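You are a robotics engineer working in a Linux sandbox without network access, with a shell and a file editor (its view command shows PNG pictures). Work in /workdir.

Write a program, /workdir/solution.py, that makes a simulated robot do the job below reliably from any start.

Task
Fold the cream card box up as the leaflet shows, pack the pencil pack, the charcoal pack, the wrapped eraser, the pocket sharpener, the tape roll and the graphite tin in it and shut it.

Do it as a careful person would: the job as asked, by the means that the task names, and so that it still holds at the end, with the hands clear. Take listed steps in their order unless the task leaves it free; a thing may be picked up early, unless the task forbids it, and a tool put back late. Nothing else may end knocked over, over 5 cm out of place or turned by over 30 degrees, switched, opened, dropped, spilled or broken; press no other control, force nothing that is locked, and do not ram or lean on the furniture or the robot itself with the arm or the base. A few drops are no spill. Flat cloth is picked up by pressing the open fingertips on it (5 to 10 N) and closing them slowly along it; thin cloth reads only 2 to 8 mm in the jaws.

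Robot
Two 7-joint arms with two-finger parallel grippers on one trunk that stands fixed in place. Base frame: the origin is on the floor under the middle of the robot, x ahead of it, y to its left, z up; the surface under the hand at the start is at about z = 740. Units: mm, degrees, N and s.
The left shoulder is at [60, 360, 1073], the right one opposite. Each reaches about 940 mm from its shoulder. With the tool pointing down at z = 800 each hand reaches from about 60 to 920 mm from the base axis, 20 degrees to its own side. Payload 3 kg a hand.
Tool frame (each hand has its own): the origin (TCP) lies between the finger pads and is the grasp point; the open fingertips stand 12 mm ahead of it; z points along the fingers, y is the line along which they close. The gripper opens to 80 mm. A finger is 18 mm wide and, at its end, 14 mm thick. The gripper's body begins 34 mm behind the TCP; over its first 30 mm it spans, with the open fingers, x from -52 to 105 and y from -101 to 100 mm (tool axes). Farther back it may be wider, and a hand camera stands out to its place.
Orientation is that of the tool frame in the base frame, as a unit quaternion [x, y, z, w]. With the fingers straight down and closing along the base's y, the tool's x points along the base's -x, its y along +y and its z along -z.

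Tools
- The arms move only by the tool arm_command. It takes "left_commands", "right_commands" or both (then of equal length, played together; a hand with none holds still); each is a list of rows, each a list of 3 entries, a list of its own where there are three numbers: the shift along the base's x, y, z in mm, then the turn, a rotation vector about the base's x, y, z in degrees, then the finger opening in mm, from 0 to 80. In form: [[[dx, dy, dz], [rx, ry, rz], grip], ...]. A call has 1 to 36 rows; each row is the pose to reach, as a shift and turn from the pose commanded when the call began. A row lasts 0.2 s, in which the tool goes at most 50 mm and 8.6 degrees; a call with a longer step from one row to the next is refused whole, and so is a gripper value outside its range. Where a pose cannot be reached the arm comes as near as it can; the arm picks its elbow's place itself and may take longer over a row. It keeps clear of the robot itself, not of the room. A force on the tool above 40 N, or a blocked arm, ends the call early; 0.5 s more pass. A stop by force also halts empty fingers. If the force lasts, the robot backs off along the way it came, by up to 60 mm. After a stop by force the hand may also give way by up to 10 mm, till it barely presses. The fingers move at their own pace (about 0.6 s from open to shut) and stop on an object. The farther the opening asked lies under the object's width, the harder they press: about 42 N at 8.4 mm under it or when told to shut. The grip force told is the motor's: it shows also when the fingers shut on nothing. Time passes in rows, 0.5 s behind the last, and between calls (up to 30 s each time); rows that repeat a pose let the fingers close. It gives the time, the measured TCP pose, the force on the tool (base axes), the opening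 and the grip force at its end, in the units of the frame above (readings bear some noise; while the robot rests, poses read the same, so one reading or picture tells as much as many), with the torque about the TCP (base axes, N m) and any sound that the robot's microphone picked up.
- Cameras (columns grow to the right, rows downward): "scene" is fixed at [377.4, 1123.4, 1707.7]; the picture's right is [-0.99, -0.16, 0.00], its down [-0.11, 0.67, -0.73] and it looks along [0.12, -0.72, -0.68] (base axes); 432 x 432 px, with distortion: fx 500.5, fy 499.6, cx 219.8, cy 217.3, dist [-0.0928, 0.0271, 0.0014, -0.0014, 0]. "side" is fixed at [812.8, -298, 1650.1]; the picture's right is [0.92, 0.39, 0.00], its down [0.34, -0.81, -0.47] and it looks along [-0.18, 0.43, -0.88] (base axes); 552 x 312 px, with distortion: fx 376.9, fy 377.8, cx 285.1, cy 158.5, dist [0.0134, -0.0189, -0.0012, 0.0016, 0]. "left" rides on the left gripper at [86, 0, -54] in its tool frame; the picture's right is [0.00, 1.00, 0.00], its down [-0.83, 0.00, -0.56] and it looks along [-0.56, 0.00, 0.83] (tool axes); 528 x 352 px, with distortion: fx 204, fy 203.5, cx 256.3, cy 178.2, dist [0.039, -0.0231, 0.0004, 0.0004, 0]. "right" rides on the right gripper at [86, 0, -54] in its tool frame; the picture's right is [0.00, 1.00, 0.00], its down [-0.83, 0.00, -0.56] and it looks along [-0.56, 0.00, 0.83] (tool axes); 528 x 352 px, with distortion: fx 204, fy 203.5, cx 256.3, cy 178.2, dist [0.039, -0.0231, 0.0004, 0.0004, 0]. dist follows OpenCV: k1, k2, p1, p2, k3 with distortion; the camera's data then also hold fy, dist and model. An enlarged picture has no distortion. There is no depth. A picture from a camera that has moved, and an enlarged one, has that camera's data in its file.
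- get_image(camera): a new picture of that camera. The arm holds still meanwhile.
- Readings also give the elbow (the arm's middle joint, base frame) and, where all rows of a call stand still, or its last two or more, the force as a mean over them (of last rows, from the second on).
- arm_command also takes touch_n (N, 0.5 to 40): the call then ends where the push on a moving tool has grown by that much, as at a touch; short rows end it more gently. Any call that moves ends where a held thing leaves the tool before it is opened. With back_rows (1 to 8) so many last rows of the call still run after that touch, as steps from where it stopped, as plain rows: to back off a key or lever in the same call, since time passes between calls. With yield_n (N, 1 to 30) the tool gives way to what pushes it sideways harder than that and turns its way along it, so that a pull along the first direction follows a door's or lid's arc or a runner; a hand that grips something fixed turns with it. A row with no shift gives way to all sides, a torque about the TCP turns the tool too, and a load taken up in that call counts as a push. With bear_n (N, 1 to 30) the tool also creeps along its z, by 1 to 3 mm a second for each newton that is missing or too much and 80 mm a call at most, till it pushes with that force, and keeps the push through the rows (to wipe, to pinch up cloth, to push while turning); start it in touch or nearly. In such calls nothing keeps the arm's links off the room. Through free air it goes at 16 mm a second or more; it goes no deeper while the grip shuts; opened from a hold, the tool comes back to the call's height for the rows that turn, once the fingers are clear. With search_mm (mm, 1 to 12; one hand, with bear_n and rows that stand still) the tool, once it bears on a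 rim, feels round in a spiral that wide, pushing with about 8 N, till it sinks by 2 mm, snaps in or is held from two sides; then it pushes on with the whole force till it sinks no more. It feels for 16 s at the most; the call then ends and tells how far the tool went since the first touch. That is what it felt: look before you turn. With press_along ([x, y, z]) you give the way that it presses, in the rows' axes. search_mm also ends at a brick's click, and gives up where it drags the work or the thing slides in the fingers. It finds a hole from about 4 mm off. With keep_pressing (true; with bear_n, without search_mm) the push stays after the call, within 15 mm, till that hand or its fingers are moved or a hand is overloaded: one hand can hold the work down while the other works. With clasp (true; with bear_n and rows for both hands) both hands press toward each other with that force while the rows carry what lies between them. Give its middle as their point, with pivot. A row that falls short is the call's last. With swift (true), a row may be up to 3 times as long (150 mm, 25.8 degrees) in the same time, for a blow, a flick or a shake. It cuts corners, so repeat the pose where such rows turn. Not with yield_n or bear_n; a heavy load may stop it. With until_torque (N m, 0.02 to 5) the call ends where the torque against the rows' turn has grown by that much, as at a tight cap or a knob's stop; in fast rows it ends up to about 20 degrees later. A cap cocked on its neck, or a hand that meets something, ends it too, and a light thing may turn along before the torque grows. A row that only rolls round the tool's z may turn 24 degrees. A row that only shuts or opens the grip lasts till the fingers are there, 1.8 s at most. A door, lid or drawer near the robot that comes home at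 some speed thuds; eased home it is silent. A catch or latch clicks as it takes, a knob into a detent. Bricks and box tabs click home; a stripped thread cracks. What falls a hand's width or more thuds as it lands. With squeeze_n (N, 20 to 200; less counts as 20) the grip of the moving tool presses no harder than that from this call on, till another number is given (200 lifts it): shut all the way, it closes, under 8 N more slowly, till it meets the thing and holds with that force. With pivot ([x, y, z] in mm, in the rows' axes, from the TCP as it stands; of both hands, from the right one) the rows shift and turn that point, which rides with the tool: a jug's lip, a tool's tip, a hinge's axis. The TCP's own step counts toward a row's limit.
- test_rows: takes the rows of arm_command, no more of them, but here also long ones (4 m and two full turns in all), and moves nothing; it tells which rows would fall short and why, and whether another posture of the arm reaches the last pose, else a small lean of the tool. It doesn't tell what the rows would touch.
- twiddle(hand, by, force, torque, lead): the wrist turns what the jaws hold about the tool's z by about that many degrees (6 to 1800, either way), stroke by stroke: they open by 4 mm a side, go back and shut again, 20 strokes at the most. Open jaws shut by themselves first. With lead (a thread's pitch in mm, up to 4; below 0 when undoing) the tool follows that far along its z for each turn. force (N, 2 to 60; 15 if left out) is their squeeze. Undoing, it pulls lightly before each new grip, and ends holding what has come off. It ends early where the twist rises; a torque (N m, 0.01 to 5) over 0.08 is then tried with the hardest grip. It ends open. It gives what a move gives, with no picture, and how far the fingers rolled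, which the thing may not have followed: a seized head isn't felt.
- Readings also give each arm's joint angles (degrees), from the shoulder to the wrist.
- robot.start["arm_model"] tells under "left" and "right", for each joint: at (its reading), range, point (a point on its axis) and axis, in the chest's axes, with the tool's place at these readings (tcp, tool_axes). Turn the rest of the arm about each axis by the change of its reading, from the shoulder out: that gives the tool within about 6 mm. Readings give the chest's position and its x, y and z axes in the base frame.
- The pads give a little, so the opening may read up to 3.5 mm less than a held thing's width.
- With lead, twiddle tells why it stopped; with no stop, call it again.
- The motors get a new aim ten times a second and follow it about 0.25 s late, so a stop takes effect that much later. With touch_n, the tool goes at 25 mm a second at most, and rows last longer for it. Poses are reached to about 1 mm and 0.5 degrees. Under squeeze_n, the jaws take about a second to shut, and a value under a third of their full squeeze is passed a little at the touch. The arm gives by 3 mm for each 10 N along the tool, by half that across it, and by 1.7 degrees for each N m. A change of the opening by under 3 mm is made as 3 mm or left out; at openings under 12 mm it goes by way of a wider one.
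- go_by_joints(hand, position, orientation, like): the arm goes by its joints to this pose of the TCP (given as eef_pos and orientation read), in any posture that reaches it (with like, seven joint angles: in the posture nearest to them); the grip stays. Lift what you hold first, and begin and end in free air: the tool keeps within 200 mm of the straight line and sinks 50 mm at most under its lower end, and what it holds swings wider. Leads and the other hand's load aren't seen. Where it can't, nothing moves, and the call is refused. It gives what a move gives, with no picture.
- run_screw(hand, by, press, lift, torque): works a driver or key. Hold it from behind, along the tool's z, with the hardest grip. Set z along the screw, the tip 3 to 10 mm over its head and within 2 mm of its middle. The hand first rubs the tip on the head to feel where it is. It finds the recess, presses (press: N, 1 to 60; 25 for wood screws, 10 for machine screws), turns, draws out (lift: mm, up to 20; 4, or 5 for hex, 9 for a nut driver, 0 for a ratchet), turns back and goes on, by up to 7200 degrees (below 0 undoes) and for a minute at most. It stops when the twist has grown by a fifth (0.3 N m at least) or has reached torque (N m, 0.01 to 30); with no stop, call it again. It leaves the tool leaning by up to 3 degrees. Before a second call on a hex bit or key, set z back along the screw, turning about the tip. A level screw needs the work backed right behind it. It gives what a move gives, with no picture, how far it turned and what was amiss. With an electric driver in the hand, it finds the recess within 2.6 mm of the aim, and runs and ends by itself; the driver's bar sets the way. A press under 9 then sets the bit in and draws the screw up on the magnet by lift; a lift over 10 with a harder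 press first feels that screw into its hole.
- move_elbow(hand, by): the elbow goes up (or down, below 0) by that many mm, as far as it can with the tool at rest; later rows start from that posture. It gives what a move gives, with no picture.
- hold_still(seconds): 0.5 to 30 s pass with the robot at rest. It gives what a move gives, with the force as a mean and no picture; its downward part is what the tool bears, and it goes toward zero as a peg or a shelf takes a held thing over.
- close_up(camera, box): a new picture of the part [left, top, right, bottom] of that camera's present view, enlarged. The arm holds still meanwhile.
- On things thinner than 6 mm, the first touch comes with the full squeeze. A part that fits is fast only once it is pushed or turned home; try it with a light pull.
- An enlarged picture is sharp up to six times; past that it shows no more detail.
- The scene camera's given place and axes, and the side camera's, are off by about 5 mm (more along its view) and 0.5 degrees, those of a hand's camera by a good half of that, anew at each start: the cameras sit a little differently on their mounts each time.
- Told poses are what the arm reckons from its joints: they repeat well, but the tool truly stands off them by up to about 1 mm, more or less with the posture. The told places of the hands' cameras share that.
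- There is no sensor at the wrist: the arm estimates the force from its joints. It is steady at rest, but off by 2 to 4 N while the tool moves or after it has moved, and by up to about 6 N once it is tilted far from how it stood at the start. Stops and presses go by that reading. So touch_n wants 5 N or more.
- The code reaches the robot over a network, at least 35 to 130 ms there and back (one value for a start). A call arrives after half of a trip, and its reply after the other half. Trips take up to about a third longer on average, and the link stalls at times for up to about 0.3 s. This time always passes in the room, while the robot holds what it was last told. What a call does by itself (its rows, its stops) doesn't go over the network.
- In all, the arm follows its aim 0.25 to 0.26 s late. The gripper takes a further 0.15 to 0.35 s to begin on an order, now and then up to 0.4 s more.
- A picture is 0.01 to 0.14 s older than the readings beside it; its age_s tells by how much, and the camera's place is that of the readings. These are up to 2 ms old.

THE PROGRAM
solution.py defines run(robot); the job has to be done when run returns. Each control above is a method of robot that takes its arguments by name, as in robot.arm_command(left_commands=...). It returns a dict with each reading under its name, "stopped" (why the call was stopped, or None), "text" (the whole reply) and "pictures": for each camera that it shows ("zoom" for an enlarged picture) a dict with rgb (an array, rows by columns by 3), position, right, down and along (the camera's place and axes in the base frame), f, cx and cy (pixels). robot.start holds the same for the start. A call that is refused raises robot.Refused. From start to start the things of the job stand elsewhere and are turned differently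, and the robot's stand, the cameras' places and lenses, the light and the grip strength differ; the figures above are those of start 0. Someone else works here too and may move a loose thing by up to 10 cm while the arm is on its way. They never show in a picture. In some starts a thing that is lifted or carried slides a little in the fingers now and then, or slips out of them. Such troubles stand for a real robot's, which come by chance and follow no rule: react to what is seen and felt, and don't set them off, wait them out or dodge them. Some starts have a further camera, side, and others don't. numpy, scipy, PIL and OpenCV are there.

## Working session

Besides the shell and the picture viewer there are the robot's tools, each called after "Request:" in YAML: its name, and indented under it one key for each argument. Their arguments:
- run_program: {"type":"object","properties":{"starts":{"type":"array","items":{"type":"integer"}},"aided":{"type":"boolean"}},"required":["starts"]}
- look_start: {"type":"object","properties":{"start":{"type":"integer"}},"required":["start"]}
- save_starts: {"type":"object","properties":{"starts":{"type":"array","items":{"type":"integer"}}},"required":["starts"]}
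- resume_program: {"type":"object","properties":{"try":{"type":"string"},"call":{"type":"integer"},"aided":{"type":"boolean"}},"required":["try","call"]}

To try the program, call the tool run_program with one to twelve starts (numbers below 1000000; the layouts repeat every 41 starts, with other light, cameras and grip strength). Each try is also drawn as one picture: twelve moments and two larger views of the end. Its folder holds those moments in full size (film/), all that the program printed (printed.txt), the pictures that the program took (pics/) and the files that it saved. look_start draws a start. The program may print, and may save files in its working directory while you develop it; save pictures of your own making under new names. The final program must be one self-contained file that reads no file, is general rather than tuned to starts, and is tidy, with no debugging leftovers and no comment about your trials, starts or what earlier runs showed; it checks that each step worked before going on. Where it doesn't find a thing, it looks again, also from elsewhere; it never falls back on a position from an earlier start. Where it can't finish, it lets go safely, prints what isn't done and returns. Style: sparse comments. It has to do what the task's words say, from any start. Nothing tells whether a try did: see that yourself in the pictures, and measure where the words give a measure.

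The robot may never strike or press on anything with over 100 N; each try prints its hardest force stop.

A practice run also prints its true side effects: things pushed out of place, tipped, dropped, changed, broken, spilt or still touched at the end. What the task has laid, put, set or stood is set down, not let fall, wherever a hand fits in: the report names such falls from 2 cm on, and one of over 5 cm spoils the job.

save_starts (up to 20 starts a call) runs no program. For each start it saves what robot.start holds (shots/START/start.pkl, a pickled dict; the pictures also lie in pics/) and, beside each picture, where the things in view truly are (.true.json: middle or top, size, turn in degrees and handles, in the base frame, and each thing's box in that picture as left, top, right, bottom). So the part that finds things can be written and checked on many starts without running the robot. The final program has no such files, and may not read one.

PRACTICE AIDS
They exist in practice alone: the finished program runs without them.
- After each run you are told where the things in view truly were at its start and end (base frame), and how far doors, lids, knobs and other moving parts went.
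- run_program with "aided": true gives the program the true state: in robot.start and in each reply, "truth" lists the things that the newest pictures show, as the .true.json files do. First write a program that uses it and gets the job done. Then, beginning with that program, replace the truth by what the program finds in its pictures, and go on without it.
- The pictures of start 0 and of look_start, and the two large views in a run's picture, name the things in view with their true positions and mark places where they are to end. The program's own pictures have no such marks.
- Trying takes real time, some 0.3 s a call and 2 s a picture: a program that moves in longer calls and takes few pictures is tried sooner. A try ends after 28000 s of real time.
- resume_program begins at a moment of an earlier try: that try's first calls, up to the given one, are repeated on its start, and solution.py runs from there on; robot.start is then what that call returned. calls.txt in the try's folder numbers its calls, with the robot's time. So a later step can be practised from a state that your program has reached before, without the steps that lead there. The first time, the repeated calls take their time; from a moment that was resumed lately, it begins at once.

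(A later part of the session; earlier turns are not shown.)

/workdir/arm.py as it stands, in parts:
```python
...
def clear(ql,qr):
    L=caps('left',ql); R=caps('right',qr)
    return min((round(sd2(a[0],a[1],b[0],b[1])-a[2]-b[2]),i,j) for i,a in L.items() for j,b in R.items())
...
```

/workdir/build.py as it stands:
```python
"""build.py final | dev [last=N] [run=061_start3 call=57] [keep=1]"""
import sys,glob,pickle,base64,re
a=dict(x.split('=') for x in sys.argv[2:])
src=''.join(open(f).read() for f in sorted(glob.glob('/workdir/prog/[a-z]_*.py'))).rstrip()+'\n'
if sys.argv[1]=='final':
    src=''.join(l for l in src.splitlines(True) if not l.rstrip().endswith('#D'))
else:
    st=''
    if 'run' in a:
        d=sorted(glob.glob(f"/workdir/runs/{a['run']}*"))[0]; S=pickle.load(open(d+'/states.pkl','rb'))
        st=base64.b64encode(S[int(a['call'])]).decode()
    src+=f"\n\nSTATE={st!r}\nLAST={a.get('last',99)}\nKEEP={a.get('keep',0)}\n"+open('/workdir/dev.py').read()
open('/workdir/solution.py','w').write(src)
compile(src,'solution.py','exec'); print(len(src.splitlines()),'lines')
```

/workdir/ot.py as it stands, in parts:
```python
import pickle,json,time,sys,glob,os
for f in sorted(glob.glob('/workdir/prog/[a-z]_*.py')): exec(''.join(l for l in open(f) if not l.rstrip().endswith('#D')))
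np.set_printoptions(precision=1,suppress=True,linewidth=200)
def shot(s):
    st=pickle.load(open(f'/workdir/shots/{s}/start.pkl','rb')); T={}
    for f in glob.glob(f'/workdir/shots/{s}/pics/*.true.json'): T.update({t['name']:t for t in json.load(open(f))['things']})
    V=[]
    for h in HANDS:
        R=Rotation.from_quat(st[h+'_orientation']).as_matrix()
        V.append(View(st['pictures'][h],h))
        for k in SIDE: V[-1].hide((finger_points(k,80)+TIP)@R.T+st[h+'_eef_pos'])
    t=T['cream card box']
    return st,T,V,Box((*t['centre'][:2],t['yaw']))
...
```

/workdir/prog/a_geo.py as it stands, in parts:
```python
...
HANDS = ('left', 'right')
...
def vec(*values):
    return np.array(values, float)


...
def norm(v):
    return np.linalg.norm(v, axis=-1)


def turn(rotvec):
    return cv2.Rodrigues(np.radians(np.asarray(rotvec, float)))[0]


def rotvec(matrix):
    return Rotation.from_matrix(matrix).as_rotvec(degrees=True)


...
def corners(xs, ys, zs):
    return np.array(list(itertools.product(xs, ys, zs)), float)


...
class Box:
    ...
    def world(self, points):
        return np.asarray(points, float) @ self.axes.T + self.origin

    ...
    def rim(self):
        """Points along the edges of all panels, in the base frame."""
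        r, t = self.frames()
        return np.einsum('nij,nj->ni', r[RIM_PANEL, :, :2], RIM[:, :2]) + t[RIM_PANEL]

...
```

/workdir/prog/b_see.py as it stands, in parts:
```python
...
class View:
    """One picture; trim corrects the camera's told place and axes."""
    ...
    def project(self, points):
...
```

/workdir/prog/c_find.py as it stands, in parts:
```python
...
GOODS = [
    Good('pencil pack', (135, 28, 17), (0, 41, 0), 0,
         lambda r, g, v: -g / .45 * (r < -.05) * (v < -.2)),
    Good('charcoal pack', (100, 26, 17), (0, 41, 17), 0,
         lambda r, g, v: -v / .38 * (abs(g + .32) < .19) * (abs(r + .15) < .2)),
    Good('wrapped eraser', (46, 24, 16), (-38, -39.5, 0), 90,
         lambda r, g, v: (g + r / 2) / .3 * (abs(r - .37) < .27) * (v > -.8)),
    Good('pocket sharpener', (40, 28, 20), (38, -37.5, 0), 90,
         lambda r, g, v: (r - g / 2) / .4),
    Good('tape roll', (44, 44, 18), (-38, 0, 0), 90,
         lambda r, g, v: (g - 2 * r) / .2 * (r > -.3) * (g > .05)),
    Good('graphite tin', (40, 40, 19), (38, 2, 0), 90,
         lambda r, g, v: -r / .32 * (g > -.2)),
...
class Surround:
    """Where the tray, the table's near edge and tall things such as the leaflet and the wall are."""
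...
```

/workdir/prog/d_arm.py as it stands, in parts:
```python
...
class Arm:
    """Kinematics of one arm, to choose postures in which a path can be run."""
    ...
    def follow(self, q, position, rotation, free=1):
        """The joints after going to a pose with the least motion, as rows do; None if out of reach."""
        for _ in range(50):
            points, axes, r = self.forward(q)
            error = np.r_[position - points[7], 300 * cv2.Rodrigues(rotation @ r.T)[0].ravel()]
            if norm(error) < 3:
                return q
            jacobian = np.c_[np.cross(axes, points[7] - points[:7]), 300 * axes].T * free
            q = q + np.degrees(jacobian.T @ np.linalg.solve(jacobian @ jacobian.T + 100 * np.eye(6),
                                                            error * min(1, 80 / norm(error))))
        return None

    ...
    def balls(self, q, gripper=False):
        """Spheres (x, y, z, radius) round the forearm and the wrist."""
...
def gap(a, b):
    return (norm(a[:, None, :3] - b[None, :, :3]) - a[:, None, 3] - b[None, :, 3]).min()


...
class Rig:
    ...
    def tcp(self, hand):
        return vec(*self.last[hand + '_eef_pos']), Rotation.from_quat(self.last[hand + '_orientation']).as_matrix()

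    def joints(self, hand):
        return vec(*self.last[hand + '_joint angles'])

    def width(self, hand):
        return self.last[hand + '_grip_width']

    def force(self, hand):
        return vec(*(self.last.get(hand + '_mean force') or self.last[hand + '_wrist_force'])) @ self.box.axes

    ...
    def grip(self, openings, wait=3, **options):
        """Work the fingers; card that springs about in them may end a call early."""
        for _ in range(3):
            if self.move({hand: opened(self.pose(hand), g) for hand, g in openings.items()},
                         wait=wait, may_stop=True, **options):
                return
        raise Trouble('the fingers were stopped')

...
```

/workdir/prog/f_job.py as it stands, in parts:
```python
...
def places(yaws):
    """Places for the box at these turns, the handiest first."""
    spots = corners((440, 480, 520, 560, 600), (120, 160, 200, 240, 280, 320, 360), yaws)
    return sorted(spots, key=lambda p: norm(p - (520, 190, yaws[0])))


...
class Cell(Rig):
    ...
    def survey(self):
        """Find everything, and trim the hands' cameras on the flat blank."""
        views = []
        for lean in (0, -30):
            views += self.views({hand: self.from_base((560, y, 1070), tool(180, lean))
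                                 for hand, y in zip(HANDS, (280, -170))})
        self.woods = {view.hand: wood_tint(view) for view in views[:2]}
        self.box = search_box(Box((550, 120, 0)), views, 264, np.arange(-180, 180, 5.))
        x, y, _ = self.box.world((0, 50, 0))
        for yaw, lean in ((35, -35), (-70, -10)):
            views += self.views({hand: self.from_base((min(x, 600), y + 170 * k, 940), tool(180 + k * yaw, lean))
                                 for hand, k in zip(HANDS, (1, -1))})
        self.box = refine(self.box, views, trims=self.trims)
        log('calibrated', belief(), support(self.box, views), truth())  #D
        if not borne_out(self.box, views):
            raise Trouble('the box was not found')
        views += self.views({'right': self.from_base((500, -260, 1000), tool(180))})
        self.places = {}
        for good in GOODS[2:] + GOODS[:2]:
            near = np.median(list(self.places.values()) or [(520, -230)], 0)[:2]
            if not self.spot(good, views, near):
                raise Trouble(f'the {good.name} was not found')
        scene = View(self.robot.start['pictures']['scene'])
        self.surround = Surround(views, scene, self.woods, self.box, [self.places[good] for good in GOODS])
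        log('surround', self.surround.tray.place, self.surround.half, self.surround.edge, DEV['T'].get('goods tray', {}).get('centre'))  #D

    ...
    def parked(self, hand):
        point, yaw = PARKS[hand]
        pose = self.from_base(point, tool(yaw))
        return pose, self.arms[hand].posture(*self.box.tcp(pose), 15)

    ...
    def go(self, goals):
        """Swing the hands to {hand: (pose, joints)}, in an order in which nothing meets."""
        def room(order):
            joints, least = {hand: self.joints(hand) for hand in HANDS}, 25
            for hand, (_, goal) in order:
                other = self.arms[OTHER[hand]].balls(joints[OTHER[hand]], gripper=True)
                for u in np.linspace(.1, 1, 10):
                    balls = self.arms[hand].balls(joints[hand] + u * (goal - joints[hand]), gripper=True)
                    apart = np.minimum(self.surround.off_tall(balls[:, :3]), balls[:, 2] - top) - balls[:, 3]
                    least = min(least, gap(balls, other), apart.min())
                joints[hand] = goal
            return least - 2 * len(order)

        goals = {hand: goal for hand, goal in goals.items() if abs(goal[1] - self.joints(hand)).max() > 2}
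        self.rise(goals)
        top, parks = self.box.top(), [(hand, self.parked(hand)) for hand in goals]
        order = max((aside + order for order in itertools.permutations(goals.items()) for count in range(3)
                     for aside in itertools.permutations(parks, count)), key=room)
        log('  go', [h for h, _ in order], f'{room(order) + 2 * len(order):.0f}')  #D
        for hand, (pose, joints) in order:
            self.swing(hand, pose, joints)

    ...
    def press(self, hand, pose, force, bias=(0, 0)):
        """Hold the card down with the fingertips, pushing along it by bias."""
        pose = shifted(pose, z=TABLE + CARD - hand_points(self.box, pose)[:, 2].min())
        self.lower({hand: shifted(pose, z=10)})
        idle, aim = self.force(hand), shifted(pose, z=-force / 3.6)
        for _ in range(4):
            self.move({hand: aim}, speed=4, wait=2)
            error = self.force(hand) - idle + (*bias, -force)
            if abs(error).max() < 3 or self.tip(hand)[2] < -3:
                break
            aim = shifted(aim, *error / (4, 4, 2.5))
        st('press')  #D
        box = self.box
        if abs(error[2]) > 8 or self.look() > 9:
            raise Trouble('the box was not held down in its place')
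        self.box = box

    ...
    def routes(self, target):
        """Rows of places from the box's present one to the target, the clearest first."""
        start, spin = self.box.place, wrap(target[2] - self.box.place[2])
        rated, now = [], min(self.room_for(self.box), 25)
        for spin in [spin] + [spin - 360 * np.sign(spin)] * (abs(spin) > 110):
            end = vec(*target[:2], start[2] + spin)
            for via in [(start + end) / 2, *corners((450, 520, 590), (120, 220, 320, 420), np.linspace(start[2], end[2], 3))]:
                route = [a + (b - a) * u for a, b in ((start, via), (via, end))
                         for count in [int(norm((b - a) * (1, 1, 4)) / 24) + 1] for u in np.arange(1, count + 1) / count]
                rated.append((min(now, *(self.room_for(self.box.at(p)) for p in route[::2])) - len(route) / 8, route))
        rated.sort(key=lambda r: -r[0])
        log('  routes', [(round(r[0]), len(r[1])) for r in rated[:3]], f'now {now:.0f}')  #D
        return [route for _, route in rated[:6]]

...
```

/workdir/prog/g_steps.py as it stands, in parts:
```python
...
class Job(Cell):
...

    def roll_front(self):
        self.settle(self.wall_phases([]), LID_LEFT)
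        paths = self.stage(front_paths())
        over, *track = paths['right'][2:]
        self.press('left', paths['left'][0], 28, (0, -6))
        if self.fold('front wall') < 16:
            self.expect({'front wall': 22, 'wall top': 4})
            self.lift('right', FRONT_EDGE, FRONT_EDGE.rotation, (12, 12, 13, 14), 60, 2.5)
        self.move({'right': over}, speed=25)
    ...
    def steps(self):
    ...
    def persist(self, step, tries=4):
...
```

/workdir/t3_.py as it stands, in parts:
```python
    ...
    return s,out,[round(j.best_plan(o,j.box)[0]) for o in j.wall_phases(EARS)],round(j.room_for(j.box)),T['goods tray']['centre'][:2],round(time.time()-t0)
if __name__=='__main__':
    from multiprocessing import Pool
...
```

```bash
cd /workdir && sed -i 's/for spin in \[spin\] + \[spin - 360 \* np.sign(spin)\] \* (abs(spin) > 110):/for spin in (spin, spin - 360 * np.sign(spin)) if abs(spin) > 110 else (spin,):/' prog/f_job.py && cat > dry.py <<'E'
"""kinematic dry run: dry.py [-v] starts..."""
import pickle,json,time,sys,glob,os,traceback
for f in sorted(glob.glob('/workdir/prog/[a-z]_*.py')): exec(compile(''.join(l if not l.rstrip().endswith('#D') or "log('  s" in l and 'spot' not in l or "log('  r" in l or "log('  n" in l or "log('  go" in l or 'TROUBLE' in l else '\n' for l in open(f)),f,'exec'))
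np.set_printoptions(precision=1,suppress=True,linewidth=200)
OUT=[]
def log(*a): OUT.append(' '.join(map(str,a)))
def st(*a): pass
LAY={'pencil pack':(0,95),'charcoal pack':(-10,33),'wrapped eraser':(-48,-28),'pocket sharpener':(48,-28),'tape roll':(-48,-92),'graphite tin':(48,-92)}
class Refused(Exception): pass
class Fake:
    Refused=Refused
    def __init__(s,st):
        s.start=st; s.arms={h:Arm(st,h) for h in HANDS}; s.q={h:vec(*st[h+'_joint angles']) for h in HANDS}
        s.cmd={h:(vec(*st[h+'_eef_pos']),Rotation.from_quat(st[h+'_orientation']).as_matrix()) for h in HANDS}
        s.g={h:80 for h in HANDS}; s.t=0; s.reset()
    def reset(s): s.room=99; s.gap=999
    def reply(s,text='click click'):
        r={'stopped':None,'text':text,'time_s':s.t}
        for h in HANDS:
            p,R=s.cmd[h]; r[h+'_eef_pos']=p.tolist(); r[h+'_orientation']=Rotation.from_matrix(R).as_quat().tolist()
            r[h+'_joint angles']=s.q[h].tolist(); r[h+'_grip_width']=s.g[h]; r[h+'_wrist_force']=[0,0,0]
        return r
    def arm_command(s,left_commands=None,right_commands=None,**k):
        C={h:c for h,c in zip(HANDS,(left_commands,right_commands)) if c}; c0=dict(s.cmd); n=len(next(iter(C.values()))); assert n<=36
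        text='click click'
        for i in range(n):
            for h,c in C.items():
                d,t,g=c[i]; assert 0<=g<=80,g
                p,R=c0[h][0]+d,turn(t)@c0[h][1]
                assert norm(p-s.cmd[h][0])<=50,norm(p-s.cmd[h][0]); assert norm(rotvec(R@s.cmd[h][1].T))<=8.6
                q=s.arms[h].follow(s.q[h],p,R)
                if q is None or s.arms[h].room(q)<-3: text='out of reach'; log('OUT OF REACH',h,p,q); break
                s.q[h]=q; s.cmd[h]=p,R; s.g[h]=g; s.room=min(s.room,s.arms[h].room(q))
            if text=='out of reach': break
            if i%3==0 or i==n-1: s.gap=min(s.gap,gap(*(s.arms[h].balls(s.q[h]) for h in HANDS)))
        s.t+=.2*n+.65
        return s.reply(text)
    def go_by_joints(s,hand,position,orientation,like):
        R=Rotation.from_quat(orientation).as_matrix(); q=s.arms[hand].follow(vec(*like),vec(*position),R)
        if q is None: raise Refused('no')
        s.t+=1+abs(q-s.q[hand]).max()/40; s.q[hand]=q; s.cmd[hand]=vec(*position),R
        return s.reply()
class Dry(Job):
    def look(s,*n): return 0
    def look_over(s): s.go({h:s.parked(h) for h in HANDS})
    def spot(s,*a): return True
    def view(s,h): return None
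    def width(s,h):
        g=s.last[h+'_grip_width']
        return g if g else {'pack':30,'roll_front':9}.get(sys._getframe(1).f_code.co_name,0)
    def pinch(s,o,*a,**k): s.grip(o,wait=4,**k)
    def lift(s,*a):
        try: Job.lift(s,*a[:3],a[3][:1],*a[4:])
        except Trouble as t:
            if 'pad' not in str(t): raise
    def press(s,*a):
        try: Job.press(s,*a)
        except Trouble as t:
            if 'held down' not in str(t): raise
def mk(n):
    st=pickle.load(open(f'/workdir/shots/{n}/start.pkl','rb')); T={}
    for f in glob.glob(f'/workdir/shots/{n}/pics/*.true.json'): T.update({t['name']:t for t in json.load(open(f))['things']})
    j=Dry(Fake(st)); t=T['cream card box']; j.box=Box((*t['centre'][:2],t['yaw']))
    t=T.get('goods tray'); known={25:(690,-260,84)}
    tray=Box((*t['centre'][:2],t['yaw']) if t else known.get(n,(560,j.box.place[1]-400 if j.box.place[1]>60 else -380,20)))
    j.places={g:vec(*tray.world((*LAY[g.name],5)),tray.place[2]) for g in GOODS}
    j.surround=S=Surround([],View(st['pictures']['scene']),{},j.box,[j.places[g] for g in GOODS])
    tall=np.zeros((len(S.XS),len(S.YS)),np.uint8); tall[S.XS>max(790,S.edge+520,j.box.rim()[:,0].max()+35)]=1; tall[:,S.YS<-560]=1
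    S.room=np.minimum(cv2.distanceTransform(1-tall,cv2.DIST_L2,5),100)*S.CELL
    return j
def one(n):
    OUT.clear(); j=mk(n); t0=time.process_time(); R=j.robot; summ=[]; 
    sl=j.slide
    def slide(t): summ.append(f'>{t[0]:.0f},{t[1]:.0f},{t[2]:.0f}'); sl(t)
    j.slide=slide
    for i,(what,step) in enumerate(j.steps()):
        if i==0 or i>=int(os.environ.get('LAST',99)): continue
        R.reset(); log('==',i,what,f'{R.t:.0f}'); c=time.process_time()
        try: j.persist(step,tries=1)
        except Trouble as t: summ.append(f'!!{i}:{t}'); break
        except Exception: summ.append(traceback.format_exc()[-700:]); break
        log(f'   room {R.room:.0f} gap {R.gap:.0f} cpu {time.process_time()-c:.0f}')
        if R.room<2 or R.gap<6: summ.append(f'[{i}:r{R.room:.0f}g{R.gap:.0f}]')
    return n,f'edge {j.surround.edge:.0f} t {R.t:.0f} cpu {time.process_time()-t0:.0f}',' '.join(summ),'\n'.join(OUT)
if __name__=='__main__':
    from multiprocessing import Pool
    v='-v' in sys.argv; N=[int(a) for a in sys.argv[1:] if a!='-v'] or range(40)
    with Pool(2) as P:
        for r in P.imap(one,N): print(*r[:3],'\n'+r[3] if v else '',flush=True)
E
OMP_NUM_THREADS=1 timeout 560 python3 dry.py -v 2
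```

```text
2 edge 312 t 678 cpu 12 >520,200,-15 >520,200,-90 >520,200,-15 
== 1 fold side 1 0
  stage 14 [ -6.  10.  15. 139.  -0.  32.   5.] [ 29.  31.  15. 108.  -1.  35. -43.]
  go ['left', 'right'] 24
   room 15 gap 20 cpu 2
== 2 fold side 2 56
  stage 13 [ 40.  25.   0. 114.   2.  39.  42.] [-31.  14.  45. 138.  -1.  30. -81.]
  go ['right', 'left'] 24
   room 14 gap 20 cpu 1
== 3 fold the left back ear 114
  settle 75.0 [520. 200. -15.]
  routes [(23, 14), (23, 15), (23, 15)] now 25
  stage 26 [ 18.  19.  15. 125.  -8.  37.  34.]
  go ['right', 'left'] 25
  stage 6 [  3.  -8.   0. 162.  -0.  26. 108.] [ 33.  21.  15. 122.  -9.  38.  68.]
  go ['left', 'right'] 25
   room 6 gap 44 cpu 2
== 4 fold the right back ear 166
  stage 13 [-46.  46.  60. 110. -49.  55. -97.] [ 27.  26.  15. 114. -10.  41.  63.]
  go ['left', 'left', 'right'] 25
   room 29 gap 31 cpu 1
== 5 fold the left front ear 198
  stage 17 [ 42.  21.  15. 122.  -9.  38.  18.] [-36.   9.  30. 141.  -8.  31. -14.]
  go ['left', 'right'] 25
   room 16 gap 39 cpu 0
== 6 fold the right front ear 227
  stage 12 [ 37.  37.   0.  93.   0.  50. -68.] [-18.  17.  15. 128.  -7.  36. -12.]
  go ['left', 'right'] 25
   room 15 gap 45 cpu 0
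== 7 roll the front wall over 256
  stage 6 [  30.   23.   15.  119.   -7.   37. -115.] [-52.   1.  60. 152. -10.  22.   1.]
  go ['right', 'left'] 25
   room 13 gap 16 cpu 0
== 8 pack the pencil pack 325
  stage 15 [  8.   2.  15. 150.  -1.  29. -81.]
  go ['left', 'right'] 25
   room 11 gap 144 cpu 1
== 9 pack the charcoal pack 348
  stage 15 [  6.  10.  15. 138.  -5.  32. -80.]
  go ['right'] 25
   room 17 gap 144 cpu 1
== 10 pack the wrapped eraser 369
  stage 15 [   2.   18.   15.  126.   -8.   36. -173.]
  go ['right'] 25
   room 20 gap 174 cpu 0
== 11 pack the pocket sharpener 389
  stage 14 [  11.   19.   15.  124.   -8.   37. -163.]
  go ['right'] 25
   room 13 gap 217 cpu 0
== 12 pack the tape roll 408
  stage 15 [   2.   27.   15.  113.  -10.   42. -172.]
  go ['right'] 25
   room 21 gap 145 cpu 0
== 13 pack the graphite tin 428
  stage 14 [  11.   28.   15.  110.  -10.   43. -163.]
  go ['right'] 25
   room 13 gap 192 cpu 0
== 14 raise the lid 447
  stage 16 [  34.   33.   15.  102.  -11.   47. -110.] [-40.  36.  15.  99.  25.  79.  38.]
  go ['left', 'right'] 25
   room 24 gap 68 cpu 0
== 15 fold the flap 486
  stage 11 [  35.   26.   15.  100.   -8.   56. -112.] [-38.  23.  15. 101.  32.  91. -47.]
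  go ['left'] 25
   room 24 gap 24 cpu 0
== 16 fold the wings 513
  settle 55.0 [520. 200. -90.]
  routes [(23, 14), (23, 14), (23, 14)] now 25
  stage 35 [  35.   25.   15.   99.   -7.   58. -113.]
  go ['left', 'right'] 25
  stage 12 [-19.  30.   0.  92.  60.  91. -74.] [  8.  30.  15.  95.  73.  55. -63.]
  go ['left', 'right'] 25
   room 8 gap 113 cpu 1
== 17 bend the lid 593
  settle 60.0 [520. 200. -15.]
  routes [(23, 14), (23, 14), (23, 14)] now 25
  stage 38 [ 43.  28.  15.  93.  -8.  60. -30.]
  go ['left', 'right'] 25
  stage 14 [-40.  29.  15.  99.  39. 100.  41.] [ 30.  11.  15. 125. 116.  28.  43.]
  go ['left', 'right'] 25
   room 27 gap 112 cpu 1
== 18 shut the lid 646
  stage 18 [-25.   3.  15. 120.  39.  82. -40.] [ 32.   5.  15. 128.  86.  21.  74.]
  go ['left', 'right'] 25
   room 19 gap 65 cpu 0
```

```bash
cd /workdir && OMP_NUM_THREADS=1 timeout 575 python3 dry.py 2>&1 | cut -c1-400
```

```text
0 edge 172 t 693 cpu 13 >520,240,-15 >520,200,-90 >520,200,-15 
1 edge 362 t 706 cpu 15 >520,200,-90 >520,200,-15 >520,200,-90 >520,200,-15 
2 edge 312 t 678 cpu 12 >520,200,-15 >520,200,-90 >520,200,-15 
3 edge 162 t 688 cpu 13 >520,240,-15 >520,200,-90 >520,200,-15 
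4 edge 172 t 697 cpu 13 >520,200,-15 [13:r1g192] >480,200,-90 >520,200,-15 
5 edge 272 t 690 cpu 13 >520,200,-15 >520,200,-90 >520,200,-15 
6 edge 172 t 690 cpu 13 >520,200,-15 >520,200,-90 >520,200,-15 
7 edge 162 t 684 cpu 14 >520,200,-15 >520,200,-90 >520,200,-15 
8 edge 272 t 443 cpu 9 >520,200,-15 >520,200,0 !!12:the arms have no room 
9 edge 252 t 686 cpu 13 [3:r25g6] >520,200,-15 >520,200,-90 >520,200,-15 
10 edge 167 t 696 cpu 13 [2:r15g5] >520,200,-15 >480,200,-90 >520,200,-15 
11 edge 162 t 0 cpu 2 !!1:the arms have no room 
12 edge 177 t 694 cpu 14 >520,200,-15 >480,200,-90 >520,200,-15 
13 edge 182 t 690 cpu 13 >520,200,-15 >520,200,-90 >520,200,-15 
14 edge 267 t 698 cpu 13 >520,200,-15 >480,200,-90 >520,200,-15 
15 edge 277 t 714 cpu 15 [1:r12g5] >480,200,-90 >520,200,-15 >480,200,-90 >520,200,-15 
16 edge 372 t 31 cpu 2 !!1:a pose was out of reach 
17 edge 367 t 717 cpu 14 >520,200,-90 >520,200,-15 >520,200,-90 >520,200,-15 
18 edge 327 t 686 cpu 13 >520,240,-15 >520,200,-90 >520,200,-15 
19 edge 217 t 713 cpu 14 >440,200,-75 [2:r-0g20] [3:r22g1] >520,200,-15 >480,200,-90 >520,200,-15 
20 edge 432 t 713 cpu 15 >520,200,-90 >560,200,-15 >520,200,-90 >560,200,-15 
21 edge 182 t 688 cpu 13 >520,200,-15 >520,200,-90 >520,200,-15 
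22 edge 372 t 721 cpu 14 >520,200,-90 >520,200,-15 >520,200,-90 >520,200,-15 
23 edge 177 t 722 cpu 14 [1:r24g5] >440,200,-90 >520,200,-15 >480,200,-90 >520,200,-15 
24 edge 377 t 0 cpu 2 !!1:the arms have no room 
25 edge 177 t 702 cpu 12 >520,200,-15 >520,200,-90 >520,200,-15 
26 edge 262 t 694 cpu 14 >520,200,-15 >520,200,-90 >520,200,-15 
27 edge 362 t 718 cpu 15 >520,200,-90 >520,200,-15 >520,200,-90 >520,200,-15 
28 edge 267 t 701 cpu 14 >520,200,-15 [13:r-0g192] >520,200,-90 >520,200,-15 
29 edge 182 t 687 cpu 13 >520,200,-15 >520,200,-90 >520,200,-15 
30 edge 162 t 712 cpu 15 >480,200,-90 >520,200,-15 >520,200,-90 >520,200,-15 
31 edge 372 t 686 cpu 13 >520,200,-15 >520,200,-90 >520,200,-15 
32 edge 257 t 684 cpu 13 >520,200,-15 >520,200,-90 >520,200,-15 
33 edge 312 t 709 cpu 14 >480,200,-90 >520,240,-15 >520,200,-90 >520,200,-15 
34 edge 297 t 444 cpu 9 >520,200,-15 >520,240,-28 !!12:the arms have no room 
35 edge 167 t 698 cpu 14 >520,200,-90 >520,200,-15 >520,200,-90 >520,200,-15 
36 edge 177 t 701 cpu 13 >520,200,-90 >520,200,-15 >520,200,-90 >520,200,-15 
37 edge 162 t 690 cpu 12 >520,200,-15 >520,200,-90 >520,200,-15 
38 edge 162 t 706 cpu 13 >480,200,-90 >520,200,-15 >480,200,-90 >520,200,-15 
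39 edge 177 t 712 cpu 13 >480,200,-90 >520,200,-15 >520,200,-90 >520,200,-15 
```

```bash
cd /workdir && python3 build.py dev keep=0 && python3 - <<'E'
from dry import *
ims=[]
for n in (0,3,6,7,10,12,21,30,37):
    j=mk(n); v=View(j.robot.start['pictures']['scene']); im=np.ascontiguousarray(j.robot.start['pictures']['scene']['rgb'][...,::-1])
    for uv in v.project(corners([j.surround.edge],np.arange(-500,700,30),[740])): cv2.circle(im,tuple(uv.round().astype(int)),1,(0,0,255),-1)
    ims.append(im)
cv2.imwrite('/tmp/m.png',np.vstack([np.hstack(ims[i:i+3]) for i in (0,3,6)]))
E
```

```text
1720 lines
```

View /tmp/m.png

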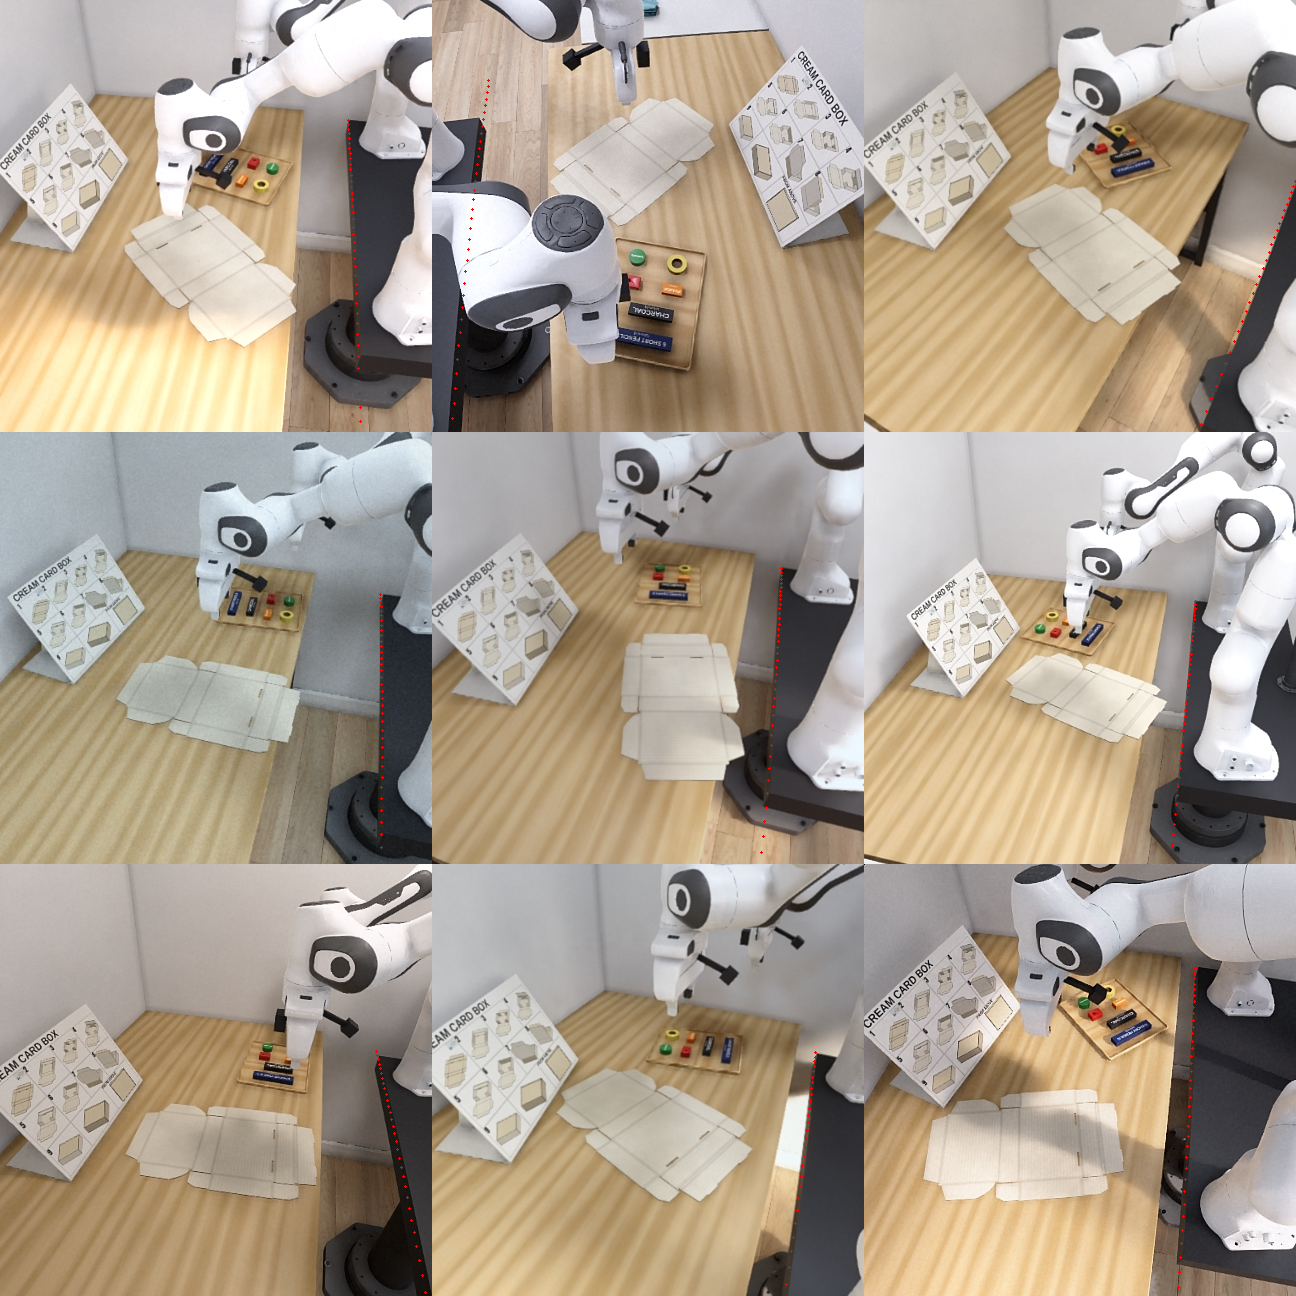

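Request:
run_program:
  starts: [0,2,10,25]
  aided: true

```text
start 0: the program ran to its end; ended at 1114 s after 532 calls; force stops 1, the hardest at 47 N; side effects: none; picture: runs/061_start0/film.png
truly, at the start (base frame, mm): cream card box middle [589.0, 243.0, 741.0], turned 46.0 degrees; pencil pack middle [607.0, -140.0, 753.0], turned -106.0 degrees; cream card box inside top [588.0, 245.0, 743.0], turned 46.0 degrees; charcoal pack middle [550.0, -114.0, 753.0], turned -106.0 degrees; wrapped eraser middle [502.0, -61.0, 753.0], turned -106.0 degrees; pocket sharpener middle [476.0, -153.0, 755.0], turned -106.0 degrees; tape roll middle [441.0, -43.0, 754.0], turned -106.0 degrees; graphite tin middle [414.0, -136.0, 754.0], turned -106.0 degrees; cream card box back wall middle [517.0, 313.0, 741.0], turned to -0.0 degrees (shut 90.0, open 0.0); cream card box right side middle [676.0, 334.0, 741.0], turned to 0.0 degrees (shut 90.0, open 0.0); cream card box right back ear middle [603.0, 403.0, 741.0], turned to 0.0 degrees (shut 90.0, open 0.0); goods tray middle [516.0, -115.0, 746.0], turned -106.0 degrees; cream card box front wall middle [662.0, 174.0, 741.0], turned to -0.0 degrees (shut 90.0, open 0.0); cream card box right front ear middle [750.0, 264.0, 741.0], turned to -0.0 degrees (shut 90.0, open 0.0); cream card box lid middle [448.0, 378.0, 741.0], turned to 0.0 degrees (shut 90.0, open 0.0); cream card box wall top middle [681.0, 156.0, 741.0], turned to -0.0 degrees (shut 90.0, open 0.0)
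truly, at the end (base frame, mm): cream card box middle [521.0, 200.0, 741.0], turned -15.0 degrees; pencil pack middle [528.0, 241.0, 751.0], turned 165.0 degrees; cream card box inside top [522.0, 202.0, 743.0], turned -15.0 degrees; charcoal pack middle [526.0, 240.0, 768.0], turned 165.0 degrees; wrapped eraser middle [472.0, 172.0, 751.0], turned 165.0 degrees; pocket sharpener middle [542.0, 153.0, 753.0], turned 162.0 degrees; tape roll middle [481.0, 208.0, 752.0], turned 167.0 degrees; graphite tin middle [554.0, 185.0, 752.0], turned 162.0 degrees; cream card box wall top middle [503.0, 129.0, 789.0], turned to 78.2 degrees (shut 90.0, open 0.0); cream card box lid middle [567.0, 378.0, 791.0], turned to 12.9 degrees (shut 90.0, open 0.0); cream card box front wall middle [502.0, 126.0, 765.0], turned to 89.5 degrees (shut 90.0, open 0.0); cream card box lid flap middle [583.0, 441.0, 846.0], turned to 50.3 degrees (shut 90.0, open 0.0); cream card box inner wall middle [504.0, 133.0, 767.0], turned to 100.7 degrees (shut 90.0, open 0.0); cream card box right lid wing middle [657.0, 348.0, 808.0], turned to 98.0 degrees (shut 90.0, open 0.0); cream card box left lid wing middle [467.0, 398.0, 808.0], turned to 73.9 degrees (shut 90.0, open 0.0); cream card box right front ear middle [573.0, 111.0, 765.0], turned to 89.6 degrees (shut 90.0, open 0.0)
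truly, parts that move: cream card box back wall turns from 90 (shut) to 0 (open) degrees: -0 at the start, -1.1 to 90.9 on the way, 17.3 at the end; cream card box right side turns from 90 (shut) to 0 (open) degrees: 0 at the start, 0 to 157.6 on the way, 89.5 at the end; cream card box right back ear turns from 90 (shut) to 0 (open) degrees: 0 at the start, -65.8 to 147.3 on the way, 83.9 at the end; cream card box front wall turns from 90 (shut) to 0 (open) degrees: -0 at the start, -2.2 to 90.5 on the way, 89.5 at the end; cream card box right front ear turns from 90 (shut) to 0 (open) degrees: -0 at the start, -63.1 to 151.6 on the way, 89.6 at the end; cream card box lid turns from 90 (shut) to 0 (open) degrees: 0 at the start, -0.9 to 41.6 on the way, 12.9 at the end; cream card box wall top turns from 90 (shut) to 0 (open) degrees: -0 at the start, -0 to 96.2 on the way, 78.2 at the end; cream card box left side turns from 90 (shut) to 0 (open) degrees: 0 at the start, 0 to 156.9 on the way, 88.7 at the end

start 2: the program ran to its end; ended at 1335 s after 603 calls; force stops 2, the hardest at 49 N; side effects: none; picture: runs/061_start2/film.png
truly, at the start (base frame, mm): cream card box middle [540.0, 159.0, 741.0], turned -94.0 degrees; pencil pack middle [459.0, -186.0, 753.0], turned 105.0 degrees; cream card box inside top [542.0, 159.0, 743.0], turned -94.0 degrees; charcoal pack middle [521.0, -179.0, 753.0], turned 105.0 degrees; wrapped eraser middle [590.0, -200.0, 753.0], turned 105.0 degrees; pocket sharpener middle [565.0, -108.0, 755.0], turned 105.0 degrees; tape roll middle [652.0, -184.0, 754.0], turned 105.0 degrees; graphite tin middle [627.0, -91.0, 754.0], turned 105.0 degrees; cream card box back wall middle [640.0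, 152.0, 741.0], turned to -0.0 degrees (shut 90.0, open 0.0); goods tray middle [551.0, -161.0, 746.0], turned 105.0 degrees; cream card box lid middle [735.0, 147.0, 741.0], turned to 0.0 degrees (shut 90.0, open 0.0); cream card box left back ear middle [647.0, 277.0, 741.0], turned to 0.0 degrees (shut 90.0, open 0.0); cream card box right back ear middle [632.0, 28.0, 741.0], turned to 0.0 degrees (shut 90.0, open 0.0); cream card box left side middle [548.0, 284.0, 741.0], turned to 0.0 degrees (shut 90.0, open 0.0); cream card box right side middle [532.0, 34.0, 741.0], turned to 0.0 degrees (shut 90.0, open 0.0); cream card box left lid wing middle [745.0, 261.0, 741.0], turned to 0.0 degrees (shut 90.0, open 0.0)
truly, at the end (base frame, mm): cream card box middle [520.0, 189.0, 741.0], turned -15.0 degrees; pencil pack middle [530.0, 219.0, 751.0], turned 167.0 degrees; cream card box inside top [520.0, 191.0, 743.0], turned -15.0 degrees; charcoal pack middle [530.0, 218.0, 768.0], turned 166.0 degrees; wrapped eraser middle [475.0, 146.0, 751.0], turned 170.0 degrees; pocket sharpener middle [545.0, 134.0, 753.0], turned 163.0 degrees; tape roll middle [478.0, 185.0, 752.0], turned -177.0 degrees; graphite tin middle [553.0, 168.0, 752.0], turned 164.0 degrees; cream card box wall top middle [501.0, 118.0, 789.0], turned to 78.4 degrees (shut 90.0, open 0.0); cream card box front wall middle [500.0, 115.0, 765.0], turned to 89.5 degrees (shut 90.0, open 0.0); cream card box inner wall middle [502.0, 122.0, 767.0], turned to 100.6 degrees (shut 90.0, open 0.0); cream card box lid middle [570.0, 375.0, 767.0], turned to 6.9 degrees (shut 90.0, open 0.0); cream card box left front ear middle [430.0, 137.0, 766.0], turned to 89.6 degrees (shut 90.0, open 0.0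); cream card box right front ear middle [571.0, 99.0, 765.0], turned to 89.6 degrees (shut 90.0, open 0.0); cream card box right lid wing middle [661.0, 348.0, 785.0], turned to 98.7 degrees (shut 90.0, open 0.0); cream card box back wall middle [546.0, 286.0, 745.0], turned to 8.5 degrees (shut 90.0, open 0.0)
truly, parts that move: cream card box back wall turns from 90 (shut) to 0 (open) degrees: -0 at the start, -2 to 90.7 on the way, 8.5 at the end; cream card box lid turns from 90 (shut) to 0 (open) degrees: 0 at the start, -2.4 to 41.8 on the way, 6.9 at the end; cream card box left back ear turns from 90 (shut) to 0 (open) degrees: 0 at the start, -65.4 to 151.9 on the way, 86.4 at the end; cream card box right back ear turns from 90 (shut) to 0 (open) degrees: 0 at the start, -64.2 to 147.4 on the way, 83.8 at the end; cream card box left side turns from 90 (shut) to 0 (open) degrees: 0 at the start, 0 to 157 on the way, 88.8 at the end; cream card box right side turns from 90 (shut) to 0 (open) degrees: 0 at the start, 0 to 156.3 on the way, 89.5 at the end; cream card box left lid wing turns from 90 (shut) to 0 (open) degrees: 0 at the start, 0 to 139.4 on the way, 74.5 at the end; cream card box left front ear turns from 90 (shut) to 0 (open) degrees: -0 at the start, -63.2 to 151.6 on the way, 89.6 at the end
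not done: shut the lid the lid stands at 83 degrees

start 10: the program ran to its end; ended at 612 s after 288 calls; force stops 3, the hardest at 59 N; side effects: set box is still touched; set box inner is still touched; picture: runs/061_start10/film.png
truly, at the start (base frame, mm): cream card box middle [423.0, 220.0, 741.0], turned 16.0 degrees; pencil pack middle [544.0, -135.0, 753.0], turned 10.0 degrees; cream card box inside top [422.0, 222.0, 743.0], turned 16.0 degrees; charcoal pack middle [545.0, -198.0, 753.0], turned 10.0 degrees; wrapped eraser middle [519.0, -265.0, 753.0], turned 10.0 degrees; pocket sharpener middle [613.0, -248.0, 755.0], turned 10.0 degrees; tape roll middle [531.0, -328.0, 754.0], turned 10.0 degrees; graphite tin middle [625.0, -311.0, 754.0], turned 10.0 degrees; goods tray middle [561.0, -229.0, 746.0], turned 10.0 degrees; cream card box right front ear middle [572.0, 157.0, 741.0], turned to -0.0 degrees (shut 90.0, open 0.0); cream card box inner wall middle [466.0, 73.0, 741.0], turned to -0.0 degrees (shut 90.0, open 0.0); cream card box wall top middle [459.0, 98.0, 741.0], turned to -0.0 degrees (shut 90.0, open 0.0); cream card box front wall middle [451.0, 124.0, 741.0], turned to -0.0 degrees (shut 90.0, open 0.0); cream card box right side middle [543.0, 255.0, 741.0], turned to 0.0 degrees (shut 90.0, open 0.0); box leaflet middle [894.0, 239.0, 873.0], turned -86.0 degrees; cream card box right back ear middle [514.0, 351.0, 741.0], turned to 0.0 degrees (shut 90.0, open 0.0)
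truly, at the end (base frame, mm): cream card box middle [518.0, 196.0, 741.0], turned -15.0 degrees; pencil pack middle [544.0, -135.0, 753.0], turned 10.0 degrees; cream card box inside top [518.0, 198.0, 743.0], turned -15.0 degrees; charcoal pack middle [545.0, -198.0, 753.0], turned 10.0 degrees; wrapped eraser middle [519.0, -265.0, 753.0], turned 10.0 degrees; pocket sharpener middle [613.0, -248.0, 755.0], turned 10.0 degrees; tape roll middle [531.0, -328.0, 754.0], turned 10.0 degrees; graphite tin middle [625.0, -311.0, 754.0], turned 10.0 degrees; cream card box left back ear middle [464.0, 289.0, 765.0], turned to 83.8 degrees (shut 90.0, open 0.0); cream card box inner wall middle [498.0, 120.0, 788.0], turned to 49.8 degrees (shut 90.0, open 0.0); cream card box back wall middle [543.0, 293.0, 742.0], turned to 0.0 degrees (shut 90.0, open 0.0); cream card box right front ear middle [569.0, 106.0, 765.0], turned to 87.7 degrees (shut 90.0, open 0.0); cream card box wall top middle [492.0, 96.0, 782.0], turned to 70.2 degrees (shut 90.0, open 0.0); cream card box front wall middle [495.0, 108.0, 760.0], turned to 52.9 degrees (shut 90.0, open 0.0); cream card box right side middle [616.0, 171.0, 765.0], turned to 90.3 degrees (shut 90.0, open 0.0); cream card box left side middle [420.0, 222.0, 765.0], turned to 90.3 degrees (shut 90.0, open 0.0)
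truly, parts that move: cream card box right front ear turns from 90 (shut) to 0 (open) degrees: -0 at the start, -62.7 to 151.9 on the way, 87.7 at the end; cream card box inner wall turns from 90 (shut) to 0 (open) degrees: -0 at the start, -0 to 72 on the way, 49.8 at the end; cream card box wall top turns from 90 (shut) to 0 (open) degrees: -0 at the start, -0 to 96.8 on the way, 70.2 at the end; cream card box front wall turns from 90 (shut) to 0 (open) degrees: -0 at the start, -1.7 to 89.6 on the way, 52.9 at the end; cream card box right side turns from 90 (shut) to 0 (open) degrees: 0 at the start, 0 to 157.6 on the way, 90.3 at the end; cream card box right back ear turns from 90 (shut) to 0 (open) degrees: 0 at the start, -66.1 to 146.8 on the way, 83.7 at the end; cream card box back wall turns from 90 (shut) to 0 (open) degrees: -0 at the start, -2.4 to 0.7 on the way, 0 at the end; cream card box right lid wing turns from 90 (shut) to 0 (open) degrees: 0 at the start, 0 to 0.1 on the way, 0.1 at the end
not done: roll the front wall over a move was stopped (stopped in row 26 (right hand): the force on the tool passed its limit at 45 N (the readings are from after the stop); the commanded pose is now the measured one)

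start 25: the program ran to its end; ended at 1288 s after 596 calls; force stops 1, the hardest at 54 N; side effects: none; picture: runs/061_start25/film.png
truly, at the start (base frame, mm): cream card box middle [605.0, 115.0, 741.0], turned 45.0 degrees; pencil pack middle [596.0, -247.0, 753.0], turned 84.0 degrees; cream card box inside top [604.0, 116.0, 743.0], turned 45.0 degrees; charcoal pack middle [657.0, -264.0, 753.0], turned 84.0 degrees; wrapped eraser middle [713.0, -308.0, 753.0], turned 84.0 degrees; pocket sharpener middle [724.0, -213.0, 755.0], turned 84.0 degrees; tape roll middle [777.0, -315.0, 754.0], turned 84.0 degrees; graphite tin middle [788.0, -220.0, 754.0], turned 84.0 degrees; cream card box right side middle [693.0, 203.0, 741.0], turned to 0.0 degrees (shut 90.0, open 0.0); cream card box back wall middle [534.0, 185.0, 741.0], turned to -0.0 degrees (shut 90.0, open 0.0); cream card box right back ear middle [622.0, 273.0, 741.0], turned to 0.0 degrees (shut 90.0, open 0.0); cream card box front wall middle [676.0, 44.0, 741.0], turned to -0.0 degrees (shut 90.0, open 0.0); cream card box right front ear middle [766.0, 131.0, 741.0], turned to -0.0 degrees (shut 90.0, open 0.0); cream card box wall top middle [695.0, 25.0, 741.0], turned to -0.0 degrees (shut 90.0, open 0.0); cream card box right lid wing middle [545.0, 336.0, 741.0], turned to 0.0 degrees (shut 90.0, open 0.0); cream card box lid middle [467.0, 252.0, 741.0], turned to -0.0 degrees (shut 90.0, open 0.0)
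truly, at the end (base frame, mm): cream card box middle [521.0, 200.0, 741.0], turned -15.0 degrees; pencil pack middle [503.0, 219.0, 751.0], turned 150.0 degrees; cream card box inside top [522.0, 202.0, 743.0], turned -15.0 degrees; charcoal pack middle [478.0, 221.0, 768.0], turned 150.0 degrees; wrapped eraser middle [440.0, 165.0, 751.0], turned 164.0 degrees; pocket sharpener middle [509.0, 148.0, 753.0], turned 165.0 degrees; tape roll middle [441.0, 201.0, 752.0], turned 147.0 degrees; graphite tin middle [480.0, 183.0, 752.0], turned 140.0 degrees; cream card box lid flap middle [567.0, 374.0, 901.0], turned to 54.8 degrees (shut 90.0, open 0.0); cream card box lid middle [561.0, 350.0, 821.0], turned to 41.3 degrees (shut 90.0, open 0.0); cream card box wall top middle [503.0, 129.0, 789.0], turned to 77.4 degrees (shut 90.0, open 0.0); cream card box right lid wing middle [648.0, 312.0, 832.0], turned to 98.6 degrees (shut 90.0, open 0.0); cream card box left lid wing middle [465.0, 360.0, 832.0], turned to 96.4 degrees (shut 90.0, open 0.0); cream card box inner wall middle [504.0, 133.0, 767.0], turned to 101.5 degrees (shut 90.0, open 0.0); cream card box front wall middle [502.0, 126.0, 765.0], turned to 89.5 degrees (shut 90.0, open 0.0); cream card box left front ear middle [433.0, 148.0, 765.0], turned to 89.6 degrees (shut 90.0, open 0.0)
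truly, parts that move: cream card box right side turns from 90 (shut) to 0 (open) degrees: 0 at the start, 0 to 157.3 on the way, 89.6 at the end; cream card box back wall turns from 90 (shut) to 0 (open) degrees: -0 at the start, -3.1 to 90.6 on the way, 20.4 at the end; cream card box right back ear turns from 90 (shut) to 0 (open) degrees: 0 at the start, -66.2 to 147.6 on the way, 84.1 at the end; cream card box front wall turns from 90 (shut) to 0 (open) degrees: -0 at the start, -2.2 to 90.5 on the way, 89.5 at the end; cream card box right front ear turns from 90 (shut) to 0 (open) degrees: -0 at the start, -62.9 to 151.3 on the way, 89.6 at the end; cream card box wall top turns from 90 (shut) to 0 (open) degrees: -0 at the start, -0 to 91.7 on the way, 77.4 at the end; cream card box right lid wing turns from 90 (shut) to 0 (open) degrees: 0 at the start, 0 to 166.2 on the way, 98.6 at the end; cream card box lid turns from 90 (shut) to 0 (open) degrees: -0 at the start, -0.8 to 90 on the way, 41.3 at the end
not done: shut the lid the box was lost from view
```

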